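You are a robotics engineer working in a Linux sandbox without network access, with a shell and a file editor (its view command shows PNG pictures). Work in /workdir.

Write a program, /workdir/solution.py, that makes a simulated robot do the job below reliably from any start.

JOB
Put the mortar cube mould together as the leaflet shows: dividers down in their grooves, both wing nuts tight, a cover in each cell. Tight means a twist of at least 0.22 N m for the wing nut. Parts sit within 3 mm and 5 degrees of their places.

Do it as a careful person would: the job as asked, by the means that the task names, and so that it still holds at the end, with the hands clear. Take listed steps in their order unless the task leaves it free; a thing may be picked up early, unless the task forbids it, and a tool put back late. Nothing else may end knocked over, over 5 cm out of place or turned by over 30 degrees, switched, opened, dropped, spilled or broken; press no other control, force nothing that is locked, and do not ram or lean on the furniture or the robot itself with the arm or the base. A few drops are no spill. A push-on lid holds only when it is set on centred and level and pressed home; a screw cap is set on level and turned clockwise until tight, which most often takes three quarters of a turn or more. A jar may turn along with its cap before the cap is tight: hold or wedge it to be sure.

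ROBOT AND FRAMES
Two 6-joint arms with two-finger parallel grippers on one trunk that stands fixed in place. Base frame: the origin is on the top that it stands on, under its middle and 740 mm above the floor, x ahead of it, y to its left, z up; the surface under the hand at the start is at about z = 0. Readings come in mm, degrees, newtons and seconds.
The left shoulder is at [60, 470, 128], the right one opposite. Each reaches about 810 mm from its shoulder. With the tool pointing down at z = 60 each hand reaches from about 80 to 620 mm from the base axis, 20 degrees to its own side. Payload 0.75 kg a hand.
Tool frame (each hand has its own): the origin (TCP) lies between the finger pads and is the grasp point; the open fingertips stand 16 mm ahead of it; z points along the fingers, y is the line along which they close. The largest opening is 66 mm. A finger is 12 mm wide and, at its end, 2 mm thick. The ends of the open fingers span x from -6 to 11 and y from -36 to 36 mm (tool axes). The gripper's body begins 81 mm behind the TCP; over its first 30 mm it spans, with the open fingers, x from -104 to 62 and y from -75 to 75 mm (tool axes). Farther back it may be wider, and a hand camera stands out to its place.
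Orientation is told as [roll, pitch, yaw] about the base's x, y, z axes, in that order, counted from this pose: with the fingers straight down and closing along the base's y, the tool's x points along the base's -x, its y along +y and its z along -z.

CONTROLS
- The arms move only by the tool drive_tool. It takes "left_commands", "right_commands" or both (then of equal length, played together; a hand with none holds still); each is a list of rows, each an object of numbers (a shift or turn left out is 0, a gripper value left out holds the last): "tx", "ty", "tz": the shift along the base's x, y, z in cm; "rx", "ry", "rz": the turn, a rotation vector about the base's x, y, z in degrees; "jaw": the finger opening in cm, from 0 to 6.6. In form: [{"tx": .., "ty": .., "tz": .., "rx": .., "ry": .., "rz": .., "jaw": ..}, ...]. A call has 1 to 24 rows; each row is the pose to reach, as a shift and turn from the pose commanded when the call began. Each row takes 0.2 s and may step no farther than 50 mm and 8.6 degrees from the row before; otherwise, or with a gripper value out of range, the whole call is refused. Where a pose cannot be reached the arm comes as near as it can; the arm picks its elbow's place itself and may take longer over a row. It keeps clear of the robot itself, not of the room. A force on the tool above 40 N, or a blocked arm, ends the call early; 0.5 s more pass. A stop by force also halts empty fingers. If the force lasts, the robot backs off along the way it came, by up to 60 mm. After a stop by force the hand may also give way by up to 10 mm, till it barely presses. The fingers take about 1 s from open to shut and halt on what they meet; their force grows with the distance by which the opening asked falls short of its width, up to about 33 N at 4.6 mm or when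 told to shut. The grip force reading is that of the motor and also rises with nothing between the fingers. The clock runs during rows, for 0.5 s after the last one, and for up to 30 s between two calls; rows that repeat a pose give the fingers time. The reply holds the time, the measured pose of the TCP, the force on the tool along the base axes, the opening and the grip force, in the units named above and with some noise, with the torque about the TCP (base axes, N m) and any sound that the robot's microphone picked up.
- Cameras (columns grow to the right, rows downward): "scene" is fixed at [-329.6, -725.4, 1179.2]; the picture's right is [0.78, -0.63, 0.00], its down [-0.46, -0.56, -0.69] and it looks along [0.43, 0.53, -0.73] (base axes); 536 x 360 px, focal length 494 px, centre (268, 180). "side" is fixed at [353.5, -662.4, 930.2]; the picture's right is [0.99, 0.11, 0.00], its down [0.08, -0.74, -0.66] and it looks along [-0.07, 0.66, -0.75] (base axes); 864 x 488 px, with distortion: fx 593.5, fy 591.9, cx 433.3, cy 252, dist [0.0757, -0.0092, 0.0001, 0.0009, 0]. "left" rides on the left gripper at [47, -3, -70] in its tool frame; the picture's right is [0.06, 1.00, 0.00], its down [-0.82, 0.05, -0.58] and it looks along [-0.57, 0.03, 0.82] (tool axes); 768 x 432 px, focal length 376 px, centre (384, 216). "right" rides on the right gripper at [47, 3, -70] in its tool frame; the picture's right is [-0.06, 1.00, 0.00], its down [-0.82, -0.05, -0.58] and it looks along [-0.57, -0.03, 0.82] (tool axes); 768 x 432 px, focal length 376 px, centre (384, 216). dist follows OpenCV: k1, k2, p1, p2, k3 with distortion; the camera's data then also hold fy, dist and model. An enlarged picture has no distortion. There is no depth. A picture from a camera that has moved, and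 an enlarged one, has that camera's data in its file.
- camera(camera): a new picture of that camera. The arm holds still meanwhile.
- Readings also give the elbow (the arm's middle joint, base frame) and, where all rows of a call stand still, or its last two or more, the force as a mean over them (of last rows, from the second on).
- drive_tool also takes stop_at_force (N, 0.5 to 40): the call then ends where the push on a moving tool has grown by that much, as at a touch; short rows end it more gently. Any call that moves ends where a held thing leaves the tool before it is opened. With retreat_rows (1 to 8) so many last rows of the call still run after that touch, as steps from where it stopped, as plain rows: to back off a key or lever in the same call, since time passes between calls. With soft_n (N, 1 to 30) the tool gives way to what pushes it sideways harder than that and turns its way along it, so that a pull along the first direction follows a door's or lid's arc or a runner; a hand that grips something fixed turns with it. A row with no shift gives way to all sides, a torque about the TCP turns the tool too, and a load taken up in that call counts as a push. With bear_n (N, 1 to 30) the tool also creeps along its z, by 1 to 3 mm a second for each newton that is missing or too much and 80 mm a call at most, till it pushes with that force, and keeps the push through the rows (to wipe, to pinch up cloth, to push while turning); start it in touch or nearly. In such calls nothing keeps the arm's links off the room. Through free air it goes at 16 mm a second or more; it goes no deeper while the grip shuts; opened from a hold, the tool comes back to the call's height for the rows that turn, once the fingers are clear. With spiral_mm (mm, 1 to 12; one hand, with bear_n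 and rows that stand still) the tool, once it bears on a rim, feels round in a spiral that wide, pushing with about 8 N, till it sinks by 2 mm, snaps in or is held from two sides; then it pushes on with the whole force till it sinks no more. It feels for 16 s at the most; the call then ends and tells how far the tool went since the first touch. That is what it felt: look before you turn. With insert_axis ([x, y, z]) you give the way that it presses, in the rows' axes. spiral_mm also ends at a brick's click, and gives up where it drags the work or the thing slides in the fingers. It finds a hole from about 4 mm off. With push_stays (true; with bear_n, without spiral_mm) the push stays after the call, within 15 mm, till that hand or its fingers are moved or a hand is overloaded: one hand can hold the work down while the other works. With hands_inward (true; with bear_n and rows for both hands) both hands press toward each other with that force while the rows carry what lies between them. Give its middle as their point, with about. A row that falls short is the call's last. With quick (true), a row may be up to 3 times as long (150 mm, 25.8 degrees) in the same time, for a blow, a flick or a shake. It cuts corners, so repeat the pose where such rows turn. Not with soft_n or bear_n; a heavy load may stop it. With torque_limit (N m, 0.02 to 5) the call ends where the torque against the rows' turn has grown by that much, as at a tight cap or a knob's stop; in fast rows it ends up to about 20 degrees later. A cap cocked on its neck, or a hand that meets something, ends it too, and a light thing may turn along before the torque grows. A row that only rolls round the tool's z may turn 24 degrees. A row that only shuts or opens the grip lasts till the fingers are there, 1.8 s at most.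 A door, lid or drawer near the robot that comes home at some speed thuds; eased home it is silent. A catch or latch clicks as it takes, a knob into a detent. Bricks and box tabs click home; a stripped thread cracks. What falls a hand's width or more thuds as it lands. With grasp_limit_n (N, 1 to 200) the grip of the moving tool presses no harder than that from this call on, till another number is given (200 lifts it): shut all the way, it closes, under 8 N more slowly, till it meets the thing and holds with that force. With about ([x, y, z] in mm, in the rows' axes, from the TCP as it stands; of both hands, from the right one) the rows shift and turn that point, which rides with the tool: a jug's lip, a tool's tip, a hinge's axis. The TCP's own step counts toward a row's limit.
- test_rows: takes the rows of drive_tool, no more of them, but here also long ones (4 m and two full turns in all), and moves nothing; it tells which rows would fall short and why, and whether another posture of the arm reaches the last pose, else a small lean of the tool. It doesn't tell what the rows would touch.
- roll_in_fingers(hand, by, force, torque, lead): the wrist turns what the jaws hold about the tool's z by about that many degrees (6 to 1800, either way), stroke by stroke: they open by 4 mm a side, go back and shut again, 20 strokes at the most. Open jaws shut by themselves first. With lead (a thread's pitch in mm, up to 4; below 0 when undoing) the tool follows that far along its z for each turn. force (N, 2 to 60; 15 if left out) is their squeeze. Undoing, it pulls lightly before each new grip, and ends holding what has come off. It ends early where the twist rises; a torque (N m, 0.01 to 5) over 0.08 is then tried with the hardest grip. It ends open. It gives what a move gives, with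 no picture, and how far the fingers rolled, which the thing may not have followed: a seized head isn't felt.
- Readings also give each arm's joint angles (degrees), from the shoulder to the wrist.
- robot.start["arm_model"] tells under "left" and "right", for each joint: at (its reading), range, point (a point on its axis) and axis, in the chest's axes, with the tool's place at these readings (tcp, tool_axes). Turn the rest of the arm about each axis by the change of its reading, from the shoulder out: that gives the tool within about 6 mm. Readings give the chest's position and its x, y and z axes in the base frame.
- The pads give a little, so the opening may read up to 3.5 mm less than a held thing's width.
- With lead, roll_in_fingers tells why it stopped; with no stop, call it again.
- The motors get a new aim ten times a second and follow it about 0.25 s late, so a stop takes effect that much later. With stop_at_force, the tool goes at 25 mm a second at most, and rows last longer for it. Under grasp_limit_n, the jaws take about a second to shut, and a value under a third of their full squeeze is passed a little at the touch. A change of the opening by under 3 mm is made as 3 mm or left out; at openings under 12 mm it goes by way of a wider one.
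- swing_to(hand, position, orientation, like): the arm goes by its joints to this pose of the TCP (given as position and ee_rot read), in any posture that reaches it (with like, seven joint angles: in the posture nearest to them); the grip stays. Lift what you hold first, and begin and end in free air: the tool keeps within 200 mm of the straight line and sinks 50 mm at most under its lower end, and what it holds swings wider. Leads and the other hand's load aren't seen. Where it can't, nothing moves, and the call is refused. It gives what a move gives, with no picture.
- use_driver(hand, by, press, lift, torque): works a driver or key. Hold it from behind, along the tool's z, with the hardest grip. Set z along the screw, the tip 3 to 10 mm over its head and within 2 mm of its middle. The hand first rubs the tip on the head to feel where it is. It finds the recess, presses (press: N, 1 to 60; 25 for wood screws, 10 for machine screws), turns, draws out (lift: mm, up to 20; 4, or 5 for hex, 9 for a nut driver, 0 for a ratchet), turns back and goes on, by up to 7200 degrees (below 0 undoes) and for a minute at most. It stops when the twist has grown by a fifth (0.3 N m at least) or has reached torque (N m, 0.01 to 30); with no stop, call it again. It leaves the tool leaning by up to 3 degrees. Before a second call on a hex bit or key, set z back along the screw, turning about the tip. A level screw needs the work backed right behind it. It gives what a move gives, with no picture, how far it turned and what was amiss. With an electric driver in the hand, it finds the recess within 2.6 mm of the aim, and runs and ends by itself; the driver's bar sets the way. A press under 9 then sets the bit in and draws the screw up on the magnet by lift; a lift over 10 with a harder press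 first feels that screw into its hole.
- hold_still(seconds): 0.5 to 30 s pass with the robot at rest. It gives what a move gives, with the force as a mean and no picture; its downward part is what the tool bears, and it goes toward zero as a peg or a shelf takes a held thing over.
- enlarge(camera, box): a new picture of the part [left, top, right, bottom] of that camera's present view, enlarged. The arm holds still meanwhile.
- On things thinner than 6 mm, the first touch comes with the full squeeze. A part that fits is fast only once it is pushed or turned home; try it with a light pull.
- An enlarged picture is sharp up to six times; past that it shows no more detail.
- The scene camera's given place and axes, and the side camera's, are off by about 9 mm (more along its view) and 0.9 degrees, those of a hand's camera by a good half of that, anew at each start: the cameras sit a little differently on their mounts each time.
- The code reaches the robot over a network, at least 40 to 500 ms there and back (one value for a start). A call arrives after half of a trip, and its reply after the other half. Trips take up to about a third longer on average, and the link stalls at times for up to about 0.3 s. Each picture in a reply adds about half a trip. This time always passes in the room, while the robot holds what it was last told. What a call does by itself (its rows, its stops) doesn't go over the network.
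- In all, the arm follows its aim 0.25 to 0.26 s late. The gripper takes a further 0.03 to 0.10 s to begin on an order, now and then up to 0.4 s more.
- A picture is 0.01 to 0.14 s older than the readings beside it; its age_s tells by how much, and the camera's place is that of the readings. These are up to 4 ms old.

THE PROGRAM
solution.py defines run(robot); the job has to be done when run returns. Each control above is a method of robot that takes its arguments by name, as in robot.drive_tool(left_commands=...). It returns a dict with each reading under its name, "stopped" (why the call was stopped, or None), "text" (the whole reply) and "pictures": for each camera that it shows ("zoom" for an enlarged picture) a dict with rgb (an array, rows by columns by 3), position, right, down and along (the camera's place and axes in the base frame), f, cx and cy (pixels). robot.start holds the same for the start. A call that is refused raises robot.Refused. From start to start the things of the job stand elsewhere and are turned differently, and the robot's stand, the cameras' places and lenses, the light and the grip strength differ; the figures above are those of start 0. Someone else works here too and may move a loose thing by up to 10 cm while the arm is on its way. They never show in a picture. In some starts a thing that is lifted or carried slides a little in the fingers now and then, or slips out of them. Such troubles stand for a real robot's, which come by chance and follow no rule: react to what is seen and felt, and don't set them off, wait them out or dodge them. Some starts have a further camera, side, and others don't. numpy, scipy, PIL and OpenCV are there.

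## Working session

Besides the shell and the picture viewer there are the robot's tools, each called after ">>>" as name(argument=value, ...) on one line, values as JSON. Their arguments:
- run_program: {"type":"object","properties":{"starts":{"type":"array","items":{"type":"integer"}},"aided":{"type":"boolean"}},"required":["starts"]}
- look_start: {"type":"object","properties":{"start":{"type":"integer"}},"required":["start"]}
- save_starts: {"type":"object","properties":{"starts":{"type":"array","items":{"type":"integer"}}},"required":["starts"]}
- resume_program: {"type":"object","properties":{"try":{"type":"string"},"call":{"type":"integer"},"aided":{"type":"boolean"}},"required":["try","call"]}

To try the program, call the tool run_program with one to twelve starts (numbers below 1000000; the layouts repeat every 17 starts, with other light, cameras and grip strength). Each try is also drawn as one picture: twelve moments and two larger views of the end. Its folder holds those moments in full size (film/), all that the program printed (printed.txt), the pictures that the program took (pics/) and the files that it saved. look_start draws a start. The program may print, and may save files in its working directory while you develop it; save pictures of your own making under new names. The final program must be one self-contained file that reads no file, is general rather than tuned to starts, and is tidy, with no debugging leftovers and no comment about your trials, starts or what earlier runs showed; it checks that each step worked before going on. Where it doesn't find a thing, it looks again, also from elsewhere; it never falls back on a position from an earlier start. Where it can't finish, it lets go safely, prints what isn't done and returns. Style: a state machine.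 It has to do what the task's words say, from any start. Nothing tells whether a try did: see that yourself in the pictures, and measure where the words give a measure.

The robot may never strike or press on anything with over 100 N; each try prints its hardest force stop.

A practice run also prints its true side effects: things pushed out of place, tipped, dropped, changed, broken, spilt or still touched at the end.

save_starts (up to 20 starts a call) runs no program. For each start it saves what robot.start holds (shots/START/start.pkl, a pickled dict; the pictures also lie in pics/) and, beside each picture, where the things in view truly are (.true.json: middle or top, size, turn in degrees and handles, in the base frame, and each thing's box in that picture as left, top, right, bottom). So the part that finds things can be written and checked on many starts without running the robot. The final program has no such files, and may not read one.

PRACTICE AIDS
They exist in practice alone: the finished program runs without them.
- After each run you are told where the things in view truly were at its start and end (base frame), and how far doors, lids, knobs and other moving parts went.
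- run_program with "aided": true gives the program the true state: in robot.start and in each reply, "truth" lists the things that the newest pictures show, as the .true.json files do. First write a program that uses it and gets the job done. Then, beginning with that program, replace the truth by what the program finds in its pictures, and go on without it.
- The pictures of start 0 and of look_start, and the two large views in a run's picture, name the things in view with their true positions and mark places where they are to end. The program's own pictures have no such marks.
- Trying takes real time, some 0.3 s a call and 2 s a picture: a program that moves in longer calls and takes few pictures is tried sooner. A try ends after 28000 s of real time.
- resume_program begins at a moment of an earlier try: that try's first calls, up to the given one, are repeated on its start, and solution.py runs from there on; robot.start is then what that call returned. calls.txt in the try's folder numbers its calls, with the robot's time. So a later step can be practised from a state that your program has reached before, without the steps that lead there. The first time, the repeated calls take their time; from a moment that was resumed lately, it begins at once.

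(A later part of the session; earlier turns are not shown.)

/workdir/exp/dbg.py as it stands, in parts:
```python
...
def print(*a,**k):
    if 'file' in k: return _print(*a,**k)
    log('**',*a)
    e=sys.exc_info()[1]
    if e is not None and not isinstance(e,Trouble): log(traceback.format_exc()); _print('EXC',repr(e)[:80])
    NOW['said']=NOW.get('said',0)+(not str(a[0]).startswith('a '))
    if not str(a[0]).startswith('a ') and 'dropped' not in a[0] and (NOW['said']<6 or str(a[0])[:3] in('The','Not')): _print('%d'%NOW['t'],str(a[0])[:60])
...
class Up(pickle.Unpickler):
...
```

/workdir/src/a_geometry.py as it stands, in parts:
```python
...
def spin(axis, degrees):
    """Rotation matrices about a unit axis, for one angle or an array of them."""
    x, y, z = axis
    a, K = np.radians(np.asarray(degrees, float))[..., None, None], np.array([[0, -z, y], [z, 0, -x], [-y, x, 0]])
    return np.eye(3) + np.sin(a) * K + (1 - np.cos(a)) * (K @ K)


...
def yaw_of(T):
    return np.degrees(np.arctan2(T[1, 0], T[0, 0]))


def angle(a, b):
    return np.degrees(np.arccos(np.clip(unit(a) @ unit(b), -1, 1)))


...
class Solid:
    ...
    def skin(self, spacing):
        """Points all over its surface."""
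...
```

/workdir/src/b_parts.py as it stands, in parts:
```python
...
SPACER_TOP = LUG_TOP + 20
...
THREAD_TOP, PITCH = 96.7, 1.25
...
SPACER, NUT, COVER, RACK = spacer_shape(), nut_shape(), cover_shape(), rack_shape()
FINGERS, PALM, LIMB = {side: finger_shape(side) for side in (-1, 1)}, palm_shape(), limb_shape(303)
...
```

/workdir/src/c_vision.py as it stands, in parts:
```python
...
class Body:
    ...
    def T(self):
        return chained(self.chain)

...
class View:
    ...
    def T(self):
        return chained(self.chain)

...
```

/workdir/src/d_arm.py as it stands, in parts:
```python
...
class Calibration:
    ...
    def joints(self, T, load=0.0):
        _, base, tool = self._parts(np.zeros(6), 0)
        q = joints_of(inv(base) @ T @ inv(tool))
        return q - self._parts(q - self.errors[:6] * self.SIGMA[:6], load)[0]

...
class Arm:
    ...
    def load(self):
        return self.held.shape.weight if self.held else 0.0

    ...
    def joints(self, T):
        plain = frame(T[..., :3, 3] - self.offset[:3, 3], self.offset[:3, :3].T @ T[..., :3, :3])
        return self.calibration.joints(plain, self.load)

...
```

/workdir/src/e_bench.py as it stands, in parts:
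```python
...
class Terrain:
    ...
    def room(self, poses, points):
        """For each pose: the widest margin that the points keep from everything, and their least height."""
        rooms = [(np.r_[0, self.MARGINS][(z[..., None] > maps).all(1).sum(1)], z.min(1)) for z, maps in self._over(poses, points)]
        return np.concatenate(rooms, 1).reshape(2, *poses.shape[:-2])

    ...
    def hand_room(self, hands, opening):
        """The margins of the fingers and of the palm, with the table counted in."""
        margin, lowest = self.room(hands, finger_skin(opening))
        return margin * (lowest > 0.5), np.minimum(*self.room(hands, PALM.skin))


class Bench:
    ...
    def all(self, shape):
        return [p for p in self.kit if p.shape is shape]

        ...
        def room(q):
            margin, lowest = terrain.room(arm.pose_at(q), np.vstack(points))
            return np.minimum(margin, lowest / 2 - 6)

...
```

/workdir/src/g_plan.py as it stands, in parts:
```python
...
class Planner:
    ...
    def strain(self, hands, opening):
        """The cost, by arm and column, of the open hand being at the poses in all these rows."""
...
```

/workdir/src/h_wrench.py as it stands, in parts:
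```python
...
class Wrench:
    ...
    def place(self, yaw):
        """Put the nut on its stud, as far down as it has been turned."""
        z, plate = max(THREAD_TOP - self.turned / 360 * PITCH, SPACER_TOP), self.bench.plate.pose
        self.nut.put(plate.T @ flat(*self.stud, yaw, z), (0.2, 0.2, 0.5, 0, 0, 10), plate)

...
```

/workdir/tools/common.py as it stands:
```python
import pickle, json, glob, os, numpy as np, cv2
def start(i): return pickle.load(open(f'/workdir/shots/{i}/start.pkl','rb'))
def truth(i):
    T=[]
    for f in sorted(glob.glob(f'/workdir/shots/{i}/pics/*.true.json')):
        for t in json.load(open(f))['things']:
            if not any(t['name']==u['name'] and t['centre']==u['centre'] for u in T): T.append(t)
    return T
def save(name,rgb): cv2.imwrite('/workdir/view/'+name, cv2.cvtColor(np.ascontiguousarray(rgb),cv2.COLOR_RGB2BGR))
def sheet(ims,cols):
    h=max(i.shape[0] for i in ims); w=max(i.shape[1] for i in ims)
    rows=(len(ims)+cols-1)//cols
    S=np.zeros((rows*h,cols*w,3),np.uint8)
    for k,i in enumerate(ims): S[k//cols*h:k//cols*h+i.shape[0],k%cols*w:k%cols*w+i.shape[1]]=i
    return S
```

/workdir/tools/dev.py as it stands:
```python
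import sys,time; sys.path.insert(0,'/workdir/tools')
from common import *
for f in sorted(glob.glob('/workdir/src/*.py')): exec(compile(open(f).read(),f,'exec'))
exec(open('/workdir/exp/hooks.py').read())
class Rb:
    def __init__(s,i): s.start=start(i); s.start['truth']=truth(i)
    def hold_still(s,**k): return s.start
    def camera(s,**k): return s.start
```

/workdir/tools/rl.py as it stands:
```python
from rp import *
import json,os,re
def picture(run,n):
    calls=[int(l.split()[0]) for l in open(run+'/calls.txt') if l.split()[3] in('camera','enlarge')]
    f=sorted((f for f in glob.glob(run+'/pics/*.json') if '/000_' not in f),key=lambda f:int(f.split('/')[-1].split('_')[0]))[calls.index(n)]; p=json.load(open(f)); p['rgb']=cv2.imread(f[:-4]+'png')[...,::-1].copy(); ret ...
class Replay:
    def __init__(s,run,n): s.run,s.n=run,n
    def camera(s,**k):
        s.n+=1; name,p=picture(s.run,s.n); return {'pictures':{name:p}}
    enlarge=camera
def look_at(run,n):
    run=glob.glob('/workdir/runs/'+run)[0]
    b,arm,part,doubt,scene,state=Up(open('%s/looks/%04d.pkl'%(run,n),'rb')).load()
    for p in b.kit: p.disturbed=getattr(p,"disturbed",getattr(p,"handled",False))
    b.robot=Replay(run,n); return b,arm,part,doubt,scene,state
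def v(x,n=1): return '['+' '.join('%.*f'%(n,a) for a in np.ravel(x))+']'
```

```bash
cd /workdir; for s in 251 252 269 286; do echo == $s; grep -E "roll l|roll r|\*\* (tighten|a wing nut is t|the mould)" runs/074_start$s/log.txt | awk 'NR>8' | cut -c1-130 | grep -v "twist 0.[01]. turned [0-9]* False$" ; grep -E "roll l|roll r" runs/074_start$s/log.txt | tail -6 | cut -c1-120; done; grep -n "NUT\b" src/b_parts.py; sed -n '/^def wing_nut/,/^$/p' src/b_parts.py; grep -n -i "finger" src/b_parts.py
```

```text
== 251
 904 1611.0   roll r tilt 0 -90->15 of 130 twist 0.61 turned 1974 True
 906 1614.6 ** a wing nut is tight after 5.7 turns
 914 1642.4   roll l tilt 0 -18->161 of 162 twist 0.28 turned 1749 False
 925 1664.1   roll l tilt 0 -56->12 of 162 twist 0.71 turned 1888 True
 927 1667.1 ** a wing nut is tight after 5.3 turns
 941 1696.4   roll r tilt 0 -24->20 of 162 twist 0.71 turned 2039 True
 943 1700.2 ** a wing nut is tight after 5.7 turns
 874 1551.1   roll r tilt 0 -98->122 of 122 twist 0.07 turned 1615 False
 885 1577.8   roll r tilt 0 -96->123 of 124 twist 0.08 turned 1795 False
 904 1611.0   roll r tilt 0 -90->15 of 130 twist 0.61 turned 1974 True
 914 1642.4   roll l tilt 0 -18->161 of 162 twist 0.28 turned 1749 False
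 925 1664.1   roll l tilt 0 -56->12 of 162 twist 0.71 turned 1888 True
 941 1696.4   roll r tilt 0 -24->20 of 162 twist 0.71 turned 2039 True
== 252
 681 1229.1 ** tighten: the fingers came down on a wing
 718 1338.4 ** tighten: the fingers came down on a wing
 988 1798.1   roll l tilt 32 -48->38 of 162 twist 0.55 turned 1702 True
 990 1801.4 ** a wing nut is tight after 4.9 turns
1005 1830.2   roll l tilt 7 -28->156 of 162 twist 0.50 turned 1749 True
1007 1833.4 ** a wing nut is tight after 5.3 turns
1015 1850.4 ** tighten: the fingers came down on a wing
1040 1895.3   roll l tilt 32 4->39 of 162 twist 0.70 turned 1748 True
1042 1898.6 ** a wing nut is tight after 4.9 turns
 773 1508.6   roll l tilt 32 -32->161 of 162 twist 0.09 turned 1225 False
 859 1623.7   roll l tilt 32 -38->160 of 162 twist 0.15 turned 1378 False
 944 1735.1   roll l tilt 32 -44->162 of 162 twist 0.10 turned 1536 False
 988 1798.1   roll l tilt 32 -48->38 of 162 twist 0.55 turned 1702 True
1005 1830.2   roll l tilt 7 -28->156 of 162 twist 0.50 turned 1749 True
1040 1895.3   roll l tilt 32 4->39 of 162 twist 0.70 turned 1748 True
== 269
 968 1450.9   roll l tilt 7 -48->161 of 162 twist -0.02 turned 1002 False
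 989 1499.8   roll l tilt 7 -48->161 of 162 twist -0.02 turned 1346 False
1034 1584.4   roll l tilt 7 -50->38 of 162 twist 0.60 turned 1857 True
1036 1587.2 ** a wing nut is tight after 5.3 turns
1078 1633.7   roll l tilt 32 -14->65 of 162 twist 0.53 turned 1750 True
1079 1634.8 ** tighten: the left hand was stopped: stopped in row 3 (left hand): the held thing left the tool; the commanded pose 
1124 1698.7   roll l tilt 32 -138->-72 of 68 twist 0.57 turned 1789 True
1125 1699.7 ** tighten: the left hand was stopped: stopped in row 3 (left hand): the held thing left the tool; the commanded pose 
1159 1748.2   roll l tilt 32 -112->-54 of 108 twist 0.53 turned 1829 True
1160 1749.3 ** tighten: the left hand was stopped: stopped in row 3 (left hand): the held thing left the tool; the commanded pose 
1188 1790.5   roll l tilt 32 -98->-47 of 122 twist 0.66 turned 1847 True
1189 1792.0 ** tighten: the left hand was stopped: stopped in row 3 (left hand): the held thing left the tool; the commanded pose 
1215 1831.4   roll l tilt 32 -90->-42 of 130 twist 0.76 turned 1859 True
1217 1834.4 ** a wing nut is tight after 5.2 turns
1229 1852.4   roll l tilt 7 -4->44 of 162 twist 0.66 turned 1905 True
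1231 1855.3 ** a wing nut is tight after 5.3 turns
1078 1633.7   roll l tilt 32 -14->65 of 162 twist 0.53 turned 1750 True
1124 1698.7   roll l tilt 32 -138->-72 of 68 twist 0.57 turned 1789 True
1159 1748.2   roll l tilt 32 -112->-54 of 108 twist 0.53 turned 1829 True
1188 1790.5   roll l tilt 32 -98->-47 of 122 twist 0.66 turned 1847 True
1215 1831.4   roll l tilt 32 -90->-42 of 130 twist 0.76 turned 1859 True
1229 1852.4   roll l tilt 7 -4->44 of 162 twist 0.66 turned 1905 True
== 286
1034 1806.3 ** tighten: the left hand was stopped: stopped in row 1 (left hand): the held thing left the tool; the commanded pose 
1066 1859.8   roll l tilt 32 -94->-36 of 126 twist 0.51 turned 1783 True
1067 1861.0 ** tighten: the left hand was stopped: stopped in row 3 (left hand): the held thing left the tool; the commanded pose 
1096 1909.9   roll l tilt 32 -77->-26 of 142 twist 0.60 turned 1801 True
1098 1913.2 ** a wing nut is tight after 5.0 turns
1105 1932.6   roll l tilt 7 14->164 of 162 twist 0.31 turned 1749 False
1120 1961.5   roll l tilt 7 -56->14 of 162 twist 0.52 turned 1859 True
1122 1964.7 ** a wing nut is tight after 5.2 turns
1147 2000.9   roll l tilt 32 -68->-21 of 152 twist 0.51 turned 1813 True
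1149 2004.3 ** a wing nut is tight after 5.1 turns
 990 1742.8   roll l tilt 32 -130->90 of 90 twist 0.04 turned 1604 False
1066 1859.8   roll l tilt 32 -94->-36 of 126 twist 0.51 turned 1783 True
1096 1909.9   roll l tilt 32 -77->-26 of 142 twist 0.60 turned 1801 True
1105 1932.6   roll l tilt 7 14->164 of 162 twist 0.31 turned 1749 False
1120 1961.5   roll l tilt 7 -56->14 of 162 twist 0.52 turned 1859 True
1147 2000.9   roll l tilt 32 -68->-21 of 152 twist 0.51 turned 1813 True
172:SPACER, NUT, COVER, RACK = spacer_shape(), nut_shape(), cover_shape(), rack_shape()
175:KIT = {PLATE: 1, COLLAR: 1, COVER: 3, RACK: 1, WALL: 2, NUT: 2, SPACER: 2, DIVIDER: 4}
188:LAID_OUT = {shape: [UPRIGHT] for shape in KIT} | {NUT: [UPRIGHT] + lying(NUT, [90], [0])}
192:          NUT: lying(NUT, [90], (15, 165, 195, 345)) + lying(NUT, [119], (0, 180))}
193:LEANING = {COVER: lying(COVER, (20, 40), QUARTERS), NUT: lying(NUT, (20, 33), (0, 180))}
112:def finger_shape(side):
114:    s = Shape("finger", "dark")
173:FINGERS, PALM, LIMB = {side: finger_shape(side) for side in (-1, 1)}, palm_shape(), limb_shape(303)
```

```bash
cd /workdir; sed -n '/^1034 /,/^1231 /p' runs/074_start269/log.txt | cut -c1-200 | grep -v "RECOVER\|LOCATE\|TIGHTEN\|STOP"
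```

```text
1034 1584.4   roll l tilt 7 -50->38 of 162 twist 0.60 turned 1857 True
1036 1587.2 ** a wing nut is tight after 5.3 turns
1038 1591.7   look#234 x1 l hand [0.1 -0.3 0.3 -0.2 0.2 -0.1] sup [0.87 1025.64] 0.4s | wing nut [0.2 0.3 -0.7 0.0 0.0 -6.6] sup [0.93 199.66 0.92] gap 28.8 
1078 1633.7   roll l tilt 32 -14->65 of 162 twist 0.53 turned 1750 True
1079 1634.8 ** tighten: the left hand was stopped: stopped in row 3 (left hand): the held thing left the tool; the commanded pose is now the measured one
1084 1645.1   follow False [-0.0 0.0 0.0 0.0 0.0 0.0]
1086 1652.8   look#235 x1 l hand [-0.0 0.3 -0.5 0.2 -0.1 -0.1] sup [0.82 857.97] 0.3s | wing nut [-0.4 0.0 -0.5 0.0 0.0 -9.5] sup [0.92 214.36 0.89] gap 28.8 
1124 1698.7   roll l tilt 32 -138->-72 of 68 twist 0.57 turned 1789 True
1125 1699.7 ** tighten: the left hand was stopped: stopped in row 3 (left hand): the held thing left the tool; the commanded pose is now the measured one
1130 1709.9   follow False [-0.0 0.0 0.0 0.0 0.0 0.0]
1132 1717.9   look#236 x1 l hand [0.3 0.1 -0.1 0.0 -0.2 0.1] sup [0.89 709.51] 0.4s | wing nut [-0.4 -0.1 -0.3 0.0 0.0 -3.0] sup [0.92 200.57 0.92] gap 28.8 
1159 1748.2   roll l tilt 32 -112->-54 of 108 twist 0.53 turned 1829 True
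1160 1749.3 ** tighten: the left hand was stopped: stopped in row 3 (left hand): the held thing left the tool; the commanded pose is now the measured one
1165 1759.6   follow False [0.0 -0.0 0.0 0.0 0.0 -0.0]
1167 1767.5   look#237 x1 l hand [0.0 0.2 -0.1 0.2 0.1 0.1] sup [0.77 1143.68] 0.5s | wing nut [-0.2 -0.1 -0.4 0.0 0.0 4.7] sup [0.89 200.55 0.89] gap 27.9 
1188 1790.5   roll l tilt 32 -98->-47 of 122 twist 0.66 turned 1847 True
1189 1792.0 ** tighten: the left hand was stopped: stopped in row 3 (left hand): the held thing left the tool; the commanded pose is now the measured one
1194 1802.3   follow False [-0.0 0.0 0.0 0.0 0.0 -0.0]
1196 1810.2   look#238 x1 l hand [-0.1 0.3 -0.2 0.1 0.1 -0.0] sup [0.76 1249.83] 0.5s | wing nut [0.0 0.0 -0.5 0.0 0.0 4.3] sup [0.86 199.23 0.84] gap 27.9 
1215 1831.4   roll l tilt 32 -90->-42 of 130 twist 0.76 turned 1859 True
1217 1834.4 ** a wing nut is tight after 5.2 turns
1219 1838.6   look#239 x1 l hand [-0.0 0.1 0.4 -0.1 0.1 0.1] sup [0.88 714.21] 0.4s | wing nut [0.3 -0.1 0.3 0.0 0.0 -0.0] sup [0.90 193.32 0.88] gap 27.9 
1229 1852.4   roll l tilt 7 -4->44 of 162 twist 0.66 turned 1905 True
1231 1855.3 ** a wing nut is tight after 5.3 turns
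```

```bash
cd /workdir; sed -n '/^def nut_shape/,/^def cover_shape/p;/^def finger_shape/,/^def limb_shape/p' src/b_parts.py; sed -n 1,30p src/b_parts.py; sed -n '/def follow_plate/,/^    def [a-z]*(/p' src/e_bench.py
```

```text
def nut_shape():
    """Its wings stand out along x."""
    s = Shape("wing nut", "grey", 0.3, 180)
    s.cone(0, 0, 0, 9.05, 12.35, 9.05)
    for z, up in ((0, -1), (12.35, 1)):
        s.rim(0, 0, z, 9.05, up)
        s.rim(0, 0, z, 4.25, up, bore=True)
    for a in (-1, 1):
        wing = np.array([(a * x, -a * 2.1, z) for x, z in
                         ((8.85, 3), (15.1, 5.75), (21.85, 14.5), (21.8, 24), (14.1, 24), (7.5, 12.35))])
        s.outline(wing, -a * Y, 4.2, skip=(5,))
        s.solids.append(Solid(np.vstack([wing, wing * [1, -1, 1]])))
    return s.finish()


def cover_shape():
def finger_shape(side):
    """In the tool's axes, with its pad at y = 0."""
    s = Shape("finger", "dark")
    front, back, heel, tip, knuckle = np.array(
        [(9, 0, 16), (-0.7, 0, 16), (-23.2, 6.1, -45), (9.1, 1.9, 16), (18.4, 21.5, -30)]) * [1, side, 1]
    s.edge(front, back, -side * Y, Z)
    s.edge(back, heel, -side * Y, -X)
    s.edge(tip, tip + 0.8 * (knuckle - tip), X, side * Y + 0.3 * Z)
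    rest = np.array([(-0.7, 1.9, 16), (-23.2, 28, -45), (18, 2, -45), (18, 28, -45)]) * [1, side, 1]
    s.solids.append(Solid(np.vstack([front, back, heel, tip, knuckle, rest])))
    s.block((-23, side * 5, -78), (23, side * 43, -37))
    return s.finish()


def palm_shape():
    s = Shape("palm", "dark")
    s.block((-26, -76, -115), (31, 76, -74))
    s.block((-35, -62, -110), (-26, 62, -72))
    s.block((-106, -24, -150), (-26, 24, -82))
    s.block((31, -16, -92), (63, 16, -58))
    s.block((-36, -40, -235), (36, 40, -115))
    return s.finish(13)


def leaflet_shape():
    """Its foot runs along y, and it leans back along x."""
    s = Shape("leaflet", "white")
    up, half = np.array([152, 0, 262.5]), 213.3 * Y
    s.outline([half, -half, up - half, up + half], unit(np.cross(up, Y)), 2, back=False)
    for share in np.arange(0, 1, 0.05):
        low, high = share * up, (share + 0.05) * up
        s.solids.append(Solid([p + side * half for p in (low, high, low + 4 * X, high + 4 * X) for side in (-1, 1)]))
    s.solids.append(Solid([p + side * half for p in (4 * X, 190 * X, 40 * Z + 190 * X, 40 * Z + 25 * X) for side in (-1, 1)]))
    return s.finish(40)


def stand_shape():
    """The robot's post, which leans back, and the feet of its arms."""
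    s = Shape("stand", "dark")
    s.cone(0, 0, 0, 55, 100, 45, seen=False)
    s.solids.append(Solid(np.vstack([corners((x - 30, -30, z), (x + 30, 30, z)) for x, z in ((-10, 100), (-220, 850))])))
    for y in (-470, 470):
        s.cone(60, y, 0, 110, 15, 110, seen=False)
        s.cone(60, y, 0, 65, 170, 65, seen=False)
    return s.finish(200)


def limb_shape(length):

# ---------------------------------------------------------------- the kit and the gripper (mm, N)

PLATE_TOP, PIN_TOP, STUD_TOP = 14.0, 27.5, 97.0
STUD_X, PIN_X, PIN_Y = 126.0, 99.0, 32.0
GROOVES, CELLS = (-84.0, -28.0, 28.0, 84.0), (-56.0, 0.0, 56.0)
WALL_TOP = PLATE_TOP + 50
LUG_TOP = WALL_TOP + 6
SPACER_TOP = LUG_TOP + 20
RACK_FLOOR, RACK_SLOTS = 6.0, (-54.0, -18.0, 18.0, 54.0)
PLUG = 6.0
THREAD_TOP, PITCH = 96.7, 1.25


def plate_shape():
    s = Shape("plate", "grey", period=180)
    s.box((-144.6, -54.6, 0), (144.6, 54.6, PLATE_TOP))
    for a in (-1, 1):
        s.cone(a * STUD_X, 0, PLATE_TOP, 3.95, STUD_TOP - 2, 3.95)
        s.cone(a * STUD_X, 0, STUD_TOP - 2, 3.95, STUD_TOP, 3.1, seen=False)
        s.rim(a * STUD_X, 0, STUD_TOP, 3.1)
        for y in (-PIN_Y, PIN_Y):
            s.cone(a * PIN_X, y, PLATE_TOP, 2.85, PIN_TOP - 3.5, 2.85)
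            s.cone(a * PIN_X, y, PIN_TOP - 3.5, 2.85, PIN_TOP, 1.2)
            s.rim(a * PIN_X, y, PIN_TOP, 1.2)
            s.rim(a * PIN_X, y, PLATE_TOP, 2.85, hollow=True)
    return s.finish()


def wall_shape():
    def follow_plate(self):
        """Whether the scene camera shows that the plate has been pushed aside; it is then put where it is seen."""
        pose, view, trials = self.plate.pose, self.scene_view(self.plate.middle, 3), []
        T, doubt, view.bodies = pose.T, self.plate.doubt(0.15, 0.1), [p for p in self.group(self.plate) if not p.lost]
        for shift in (0.5, 4, 10, 10, 20, 20, 20):
            pose.expect(T, flatly(shift, shift / 2.5))
            support, length = Fit([view], [pose]).support()
            trials.append((support * (length > PLATE.plenty) - 0.12 * (shift > 1), pose.T))
        support, seen = max(trials, key=lambda trial: trial[0])
        moved = support > 0.45 and np.abs(carry(seen, PLATE.points) - carry(T, PLATE.points)).max() > 2.5
        pose.expect(*((seen, flatly(1, 0.4)) if moved else (T, doubt)))
        return moved

    def look(self, arm, part=None, doubt=None, scene=False):
```

```bash
cd /workdir/tools; cat > t54.py <<'E'
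from rl import *
import sys
job=Up(open('/workdir/runs/074_start303/job_1140_choose.pkl','rb')).load()
job2=Up(open('/workdir/runs/074_start303/job_1148_choose.pkl','rb')).load()
for job in (job2,):
    w=[w for w in job.wrenches.values() if angle(w.axis,-Z)>20][0]; self=w; w.place(0); print('now',angle(w.axis,-Z),np.degrees(np.arctan2(w.axis[1],w.axis[0])),w.low,w.high,v(w.nut.T[:3,3]),v(job.bench.plate.T[:3,3]),yaw_of(job.bench.plate.T))
    terrain, rolls = self.bench.terrain(but=self.nut), np.arange(-162.0, 163, 6)
    for arm in job.bench.arms:
      print(arm.name, v(arm.calibration.errors[:6]*3), v(arm.calibration.shift))
      for tilt in (21,24,27,30,33,37,42):
        row=[]
        for d in range(-240,-110,10):
            axis=np.array([np.sin(np.radians(tilt))*np.cos(np.radians(d)),np.sin(np.radians(tilt))*np.sin(np.radians(d)),-np.cos(np.radians(tilt))])
            hands = np.array([self.hands(arm, axis, rolls, lift) for lift in (SPACER_TOP - THREAD_TOP, self.LIFT)])
            q=arm.joints(hands) * (1 - self.ROLL); strain = arm.strain(q).max()
            fingers, palm = terrain.hand_room(hands, self.GAP)
            runs, count = ndimage.label(((fingers > 1) & (palm > 10)).all(0))
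            span = max((rolls[runs == k + 1] for k in range(count)), key=len, default=[0])
            row.append('%d:%.1f/%d'%(d,arm.room(q).min(),np.ptp(span)))
        print(tilt,' '.join(row))
E
OMP_NUM_THREADS=1 python t54.py; sed -n '/^class Terrain/,/^class Bench/p' ../src/e_bench.py
```

```text
now 32.0 -150.00000000000003 -138.0 162.0 [82.2 24.7 90.4] [208.1 29.9 0.0] -177.6144029288017
left [1.3 0.1 -0.1 -3.6 0.8 -2.5] [-4.1 -8.3 0.0]
21 -240:-8.7/0 -230:-7.4/12 -220:-6.2/36 -210:-5.1/66 -200:-4.2/72 -190:-3.5/84 -180:-3.0/72 -170:-2.7/54 -160:-2.8/78 -150:-3.2/66 -140:-3.9/60 -130:-4.9/60 -120:-6.3/48
24 -240:-8.3/0 -230:-6.8/18 -220:-5.4/60 -210:-4.2/66 -200:-3.2/66 -190:-2.3/72 -180:-1.7/66 -170:-1.4/60 -160:-1.4/54 -150:-1.8/66 -140:-2.6/54 -130:-3.7/54 -120:-5.3/54
27 -240:-7.9/6 -230:-6.3/24 -220:-4.7/60 -210:-3.4/60 -200:-2.2/66 -190:-1.2/66 -180:-0.5/60 -170:-0.1/60 -160:-0.1/54 -150:-0.5/54 -140:-1.3/60 -130:-2.5/54 -120:-4.3/54
30 -240:-7.5/6 -230:-5.7/60 -220:-4.1/66 -210:-2.6/66 -200:-1.2/66 -190:-0.2/60 -180:0.7/60 -170:1.1/60 -160:1.2/60 -150:0.9/60 -140:0.0/60 -130:-1.4/60 -120:-3.2/60
33 -240:-7.1/18 -230:-5.2/66 -220:-3.4/54 -210:-1.8/66 -200:-0.4/66 -190:0.9/72 -180:1.8/66 -170:2.3/66 -160:2.5/66 -150:2.2/66 -140:1.3/60 -130:-0.2/66 -120:-2.2/66
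37 -240:-6.7/24 -230:-4.6/66 -220:-2.7/66 -210:-0.8/66 -200:0.8/72 -190:2.1/72 -180:3.2/60 -170:3.9/72 -160:4.1/72 -150:3.8/72 -140:3.0/66 -130:1.4/60 -120:-0.8/60
42 -240:-7.9/72 -230:-3.9/72 -220:-1.8/72 -210:0.2/78 -200:2.0/78 -190:3.6/66 -180:4.8/66 -170:5.6/66 -160:6.0/66 -150:5.8/72 -140:5.0/78 -130:3.4/72 -120:0.9/66
right [0.6 0.7 -0.4 -1.3 0.5 -1.4] [-2.9 -11.8 -0.0]
21 -240:-6.4/0 -230:-5.2/12 -220:-4.3/30 -210:-3.6/66 -200:-3.2/66 -190:-3.1/72 -180:-3.3/84 -170:-3.7/54 -160:-4.3/60 -150:-5.1/66 -140:-6.0/60 -130:-11.9/54 -120:-22.1/42
24 -240:-5.6/0 -230:-4.3/18 -220:-3.2/60 -210:-2.5/60 -200:-2.1/66 -190:-2.0/72 -180:-2.2/66 -170:-2.7/60 -160:-3.4/60 -150:-4.3/54 -140:-9.0/54 -130:-22.1/60 -120:-22.1/42
27 -240:-4.8/6 -230:-3.3/30 -220:-2.1/60 -210:-1.3/60 -200:-0.9/66 -190:-0.9/60 -180:-1.2/60 -170:-1.7/54 -160:-2.5/54 -150:-3.5/60 -140:-22.1/60 -130:-22.1/54 -120:-22.1/18
30 -240:-4.0/12 -230:-2.3/60 -220:-1.1/60 -210:-0.2/66 -200:0.2/66 -190:0.2/60 -180:-0.1/60 -170:-0.8/60 -160:-1.7/60 -150:-7.5/60 -140:-22.1/60 -130:-22.1/54 -120:-22.2/36
33 -240:-3.2/18 -230:-1.3/66 -220:0.0/60 -210:0.9/72 -200:1.3/66 -190:1.2/66 -180:0.9/66 -170:0.1/66 -160:-0.9/66 -150:-17.1/66 -140:-22.1/54 -130:-22.2/66 -120:-22.2/30
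37 -240:-2.1/30 -230:-0.1/60 -220:1.4/66 -210:2.3/66 -200:2.7/72 -190:2.6/72 -180:2.1/60 -170:1.3/66 -160:0.1/66 -150:-22.1/66 -140:-22.1/60 -130:-22.2/78 -120:-22.2/36
42 -240:-0.7/72 -230:1.5/66 -220:3.1/72 -210:4.0/78 -200:4.3/72 -190:4.1/66 -180:3.5/66 -170:2.6/72 -160:-4.8/66 -150:-22.1/66 -140:-22.2/84 -130:-22.2/90 -120:-22.2/96
class Terrain:
    """The height of everything on the bench, as maps that are grown by some margins."""

    CELL, CORNER, SIZE = 1.5, np.array([-120.0, -640.0]), (640, 950)
    MARGINS = np.array([1.5, 4.5, 12.0, 24.0])

    def __init__(self, bodies):
        height, maps, grown = np.full(self.SIZE[::-1], -99, np.float32), [], 0
        for points in sorted((carry(b.T, s.points) for b in bodies for s in b.shape.solids), key=lambda p: p[:, 2].max()):
            outline = cv2.convexHull(((points[:, :2] - self.CORNER) / self.CELL * 16).astype(np.int32))
            cv2.fillConvexPoly(height, outline, float(points[:, 2].max()), shift=4)
        for margin in self.MARGINS:
            across = 2 * round((margin - grown) / self.CELL) + 1
            height, grown = cv2.dilate(height, cv2.getStructuringElement(cv2.MORPH_ELLIPSE, (across, across))), margin
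            maps.append(height + 0.8 * margin)
        self.maps = np.stack(maps, -1).reshape(-1, len(maps))

    def _over(self, poses, points):
        """Batch by batch: the heights of the points at these poses, and those of the maps under them."""
        points = np.c_[points, np.ones(len(points))].T.astype(np.float32)
        for some in np.array_split(poses.reshape(-1, 4, 4).astype(np.float32), poses.size // 8000 + 1):
            x, y, z = np.moveaxis(some[:, :3] @ points, 1, 0)
            column, row = ((((v - corner) / self.CELL + 0.5).astype(np.int32)).clip(0, size - 1)
                           for v, corner, size in zip((x, y), self.CORNER, self.SIZE))
            yield z, self.maps[row * self.SIZE[0] + column]

    def room(self, poses, points):
        """For each pose: the widest margin that the points keep from everything, and their least height."""
        rooms = [(np.r_[0, self.MARGINS][(z[..., None] > maps).all(1).sum(1)], z.min(1)) for z, maps in self._over(poses, points)]
        return np.concatenate(rooms, 1).reshape(2, *poses.shape[:-2])

    def rise(self, hands, opening):
        """By how much each hand has to be raised for its fingers to be just clear of what is under them."""
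        return np.concatenate([(maps[..., 0].clip(1.2) + 0.1 - z).max(1).clip(0)
                               for z, maps in self._over(hands, finger_skin(opening))])

    def hand_room(self, hands, opening):
        """The margins of the fingers and of the palm, with the table counted in."""
        margin, lowest = self.room(hands, finger_skin(opening))
        return margin * (lowest > 0.5), np.minimum(*self.room(hands, PALM.skin))


class Bench:
```

```bash
cd /workdir; python - <<'E'
import json,glob,numpy as np
for n in range(17):
    f=glob.glob('shots/%d/**/*scene*.true.json'%n,recursive=True)[0]
    t=json.load(open(f)); t=t if isinstance(t,list) else t.get('things',t)
    p=[x for x in t if 'plate' in x['name']][0]
    c=np.array(p['centre']); y=np.radians(p['yaw']); d=126*np.array([np.cos(y),np.sin(y)])
    print(n,p['centre'],p['yaw'],(c[:2]+d).round(),(c[:2]-d).round())
E
```

```text
0 [352.0, 115.0, 49.0] -90.0 [352. -11.] [352. 241.]
1 [369.0, 120.0, 49.0] -86.0 [378.  -6.] [360. 246.]
2 [345.0, 42.0, 49.0] 88.0 [349. 168.] [341. -84.]
3 [321.0, 56.0, 49.0] -87.0 [328. -70.] [314. 182.]
4 [352.0, 124.0, 49.0] -94.0 [343.  -2.] [361. 250.]
5 [350.0, 113.0, 49.0] -88.0 [354. -13.] [346. 239.]
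6 [333.0, 138.0, 49.0] -82.0 [351.  13.] [315. 263.]
7 [349.0, 77.0, 49.0] -91.0 [347. -49.] [351. 203.]
8 [263.0, 241.0, 49.0] -170.0 [139. 219.] [387. 263.]
9 [358.0, 43.0, 49.0] -91.0 [356. -83.] [360. 169.]
10 [212.0, 165.0, 49.0] 173.0 [ 87. 180.] [337. 150.]
11 [324.0, 127.0, 49.0] -91.0 [322.   1.] [326. 253.]
12 [352.0, 65.0, 49.0] -90.0 [352. -61.] [352. 191.]
13 [360.0, 67.0, 49.0] -93.0 [353. -59.] [367. 193.]
14 [213.0, 44.0, 49.0] 1.0 [339.  46.] [87. 42.]
15 [359.0, 66.0, 49.0] -88.0 [363. -60.] [355. 192.]
16 [308.0, 121.0, 49.0] -95.0 [297.  -5.] [319. 247.]
```

```bash
cd /workdir/tools; cat > t55.py <<'E'
from dev import *
W=np.array([(8.85, 3), (15.1, 5.75), (21.85, 14.5), (21.8, 24), (14.1, 24), (7.5, 12.35)]); E=ConvexHull(W).equations
P={s:(p:=FINGERS[s].solids[0].skin(0.8))[p[:,2]>-22] for s in (-1,1)}
print(SPACER.points[:,0].max())
def ev(t,g,s,h,full=False):
    a=np.array([np.sin(np.radians(t)),0,-np.cos(np.radians(t))]); R0=np.c_[np.cross(Y,a),Y,a]; eng=[];col=[]
    for rho in range(0,360,20):
        R=R0@spin(Z,rho)
        for side in (-1,1):
            p=(P[side]+Y*side*g/2)@R.T+np.array([s,0,h])-8*a; r,z=np.hypot(p[:,0],p[:,1]),p[:,2]
            eng.append(-(np.c_[r,z]@E[:,:2].T+E[:,2]).max(1).min())
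            col.append(max(np.minimum(9.05-r,12.35-z).max(),np.minimum(11-r,-z).max()))
    if full: return np.reshape(eng,(-1,2)).round(1).T,np.reshape(col,(-1,2)).round(1).T
    return min(eng),max(col)
for t in (0,7,14,21,25,28,32,37):
    h=17+15*(1-np.cos(np.radians(t))); print(t,'now h %.1f'%h,np.round(ev(t,29,0,h),1))
    res=[]
    for g in (27,29,31,33):
        for s in (0,-1,-2,-3,-4,-5):
            for h in (13,14,15,16,17,18,19):
                e,c=ev(t,g,s,h); res.append((round(e-max(c+1.5,0)*.8,1),g,s,h,round(e,1),round(c,1)))
    print('   ',[tuple(map(float,r)) for r in sorted(res)[::-1][:5]])
print(*ev(32,29,0,19.3,True),sep='\n')
E
OMP_NUM_THREADS=1 python t55.py
```

```text
11.0
0 now h 17.0 [ 5.5 -5.5]
    [(5.6, 31.0, 0.0, 17.0, 5.6, -6.5), (5.6, 31.0, 0.0, 15.0, 5.6, -6.5), (5.6, 31.0, 0.0, 14.0, 5.6, -6.0), (5.6, 31.0, 0.0, 13.0, 5.6, -5.0), (5.6, 29.0, 0.0, 19.0, 5.6, -5.5)]
7 now h 17.1 [ 5.5 -4.4]
    [(5.5, 31.0, 0.0, 19.0, 5.5, -5.4), (5.5, 31.0, 0.0, 18.0, 5.5, -5.4), (5.5, 31.0, 0.0, 17.0, 5.5, -5.4), (5.5, 31.0, 0.0, 16.0, 5.5, -5.4), (5.5, 29.0, 0.0, 18.0, 5.5, -4.4)]
14 now h 17.4 [ 5.5 -3.1]
    [(5.5, 29.0, 0.0, 18.0, 5.5, -3.1), (5.5, 29.0, 0.0, 17.0, 5.5, -3.1), (5.5, 29.0, 0.0, 16.0, 5.5, -3.1), (5.5, 29.0, 0.0, 15.0, 5.5, -3.1), (5.5, 29.0, 0.0, 14.0, 5.5, -2.4)]
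21 now h 18.0 [ 5.5 -1.7]
    [(5.5, 29.0, 0.0, 18.0, 5.5, -1.7), (5.5, 29.0, 0.0, 17.0, 5.5, -1.7), (5.5, 27.0, -1.0, 19.0, 5.5, -1.7), (5.5, 27.0, -1.0, 17.0, 5.5, -1.7), (5.4, 29.0, 0.0, 19.0, 5.4, -1.7)]
25 now h 18.4 [ 5.3 -0.8]
    [(5.0, 29.0, -1.0, 19.0, 5.0, -1.8), (5.0, 27.0, -2.0, 18.0, 5.0, -1.9), (4.9, 29.0, -1.0, 18.0, 4.9, -1.8), (4.9, 27.0, -1.0, 18.0, 5.4, -0.9), (4.9, 27.0, -1.0, 17.0, 5.4, -0.9)]
28 now h 18.8 [ 5.  -0.1]
    [(4.5, 29.0, -1.0, 19.0, 4.8, -1.1), (4.5, 27.0, -2.0, 18.0, 4.8, -1.2), (4.3, 29.0, -2.0, 19.0, 4.3, -2.1), (4.2, 29.0, -1.0, 18.0, 4.6, -1.1), (4.1, 31.0, -1.0, 19.0, 4.1, -2.0)]
32 now h 19.3 [4.  0.9]
    [(3.3, 31.0, -1.0, 19.0, 3.7, -0.9), (3.3, 27.0, -3.0, 18.0, 3.5, -1.2), (3.2, 29.0, -2.0, 19.0, 3.5, -1.1), (3.2, 27.0, -2.0, 18.0, 4.2, -0.2), (3.1, 29.0, -3.0, 19.0, 3.1, -2.1)]
37 now h 20.0 [1.8 2.2]
    [(1.7, 29.0, -2.0, 18.0, 3.0, 0.2), (1.7, 29.0, -3.0, 18.0, 2.3, -0.8), (1.7, 27.0, -4.0, 18.0, 2.1, -1.0), (1.6, 31.0, -3.0, 19.0, 1.6, -1.6), (1.6, 29.0, -4.0, 19.0, 1.6, -1.8)]
[[5.4 5.5 5.6 5.5 5.6 5.5 5.6 5.5 5.6 5.5 5.5 5.4 4.6 4.  4.4 5.  5.4 5.5]
 [5.4 5.5 5.4 5.  4.4 4.  4.6 5.4 5.5 5.5 5.6 5.5 5.6 5.5 5.6 5.5 5.6 5.5]]
[[-5.5 -3.5 -1.4  0.1  0.9  0.9 -0.4 -2.4 -4.3 -5.8 -6.2 -6.7 -7.3 -7.7 -7.6 -7.2 -6.6 -6.1]
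 [-5.5 -6.1 -6.6 -7.2 -7.6 -7.7 -7.3 -6.7 -6.2 -5.8 -4.3 -2.4 -0.4  0.9  0.9  0.1 -1.4 -3.5]]
```

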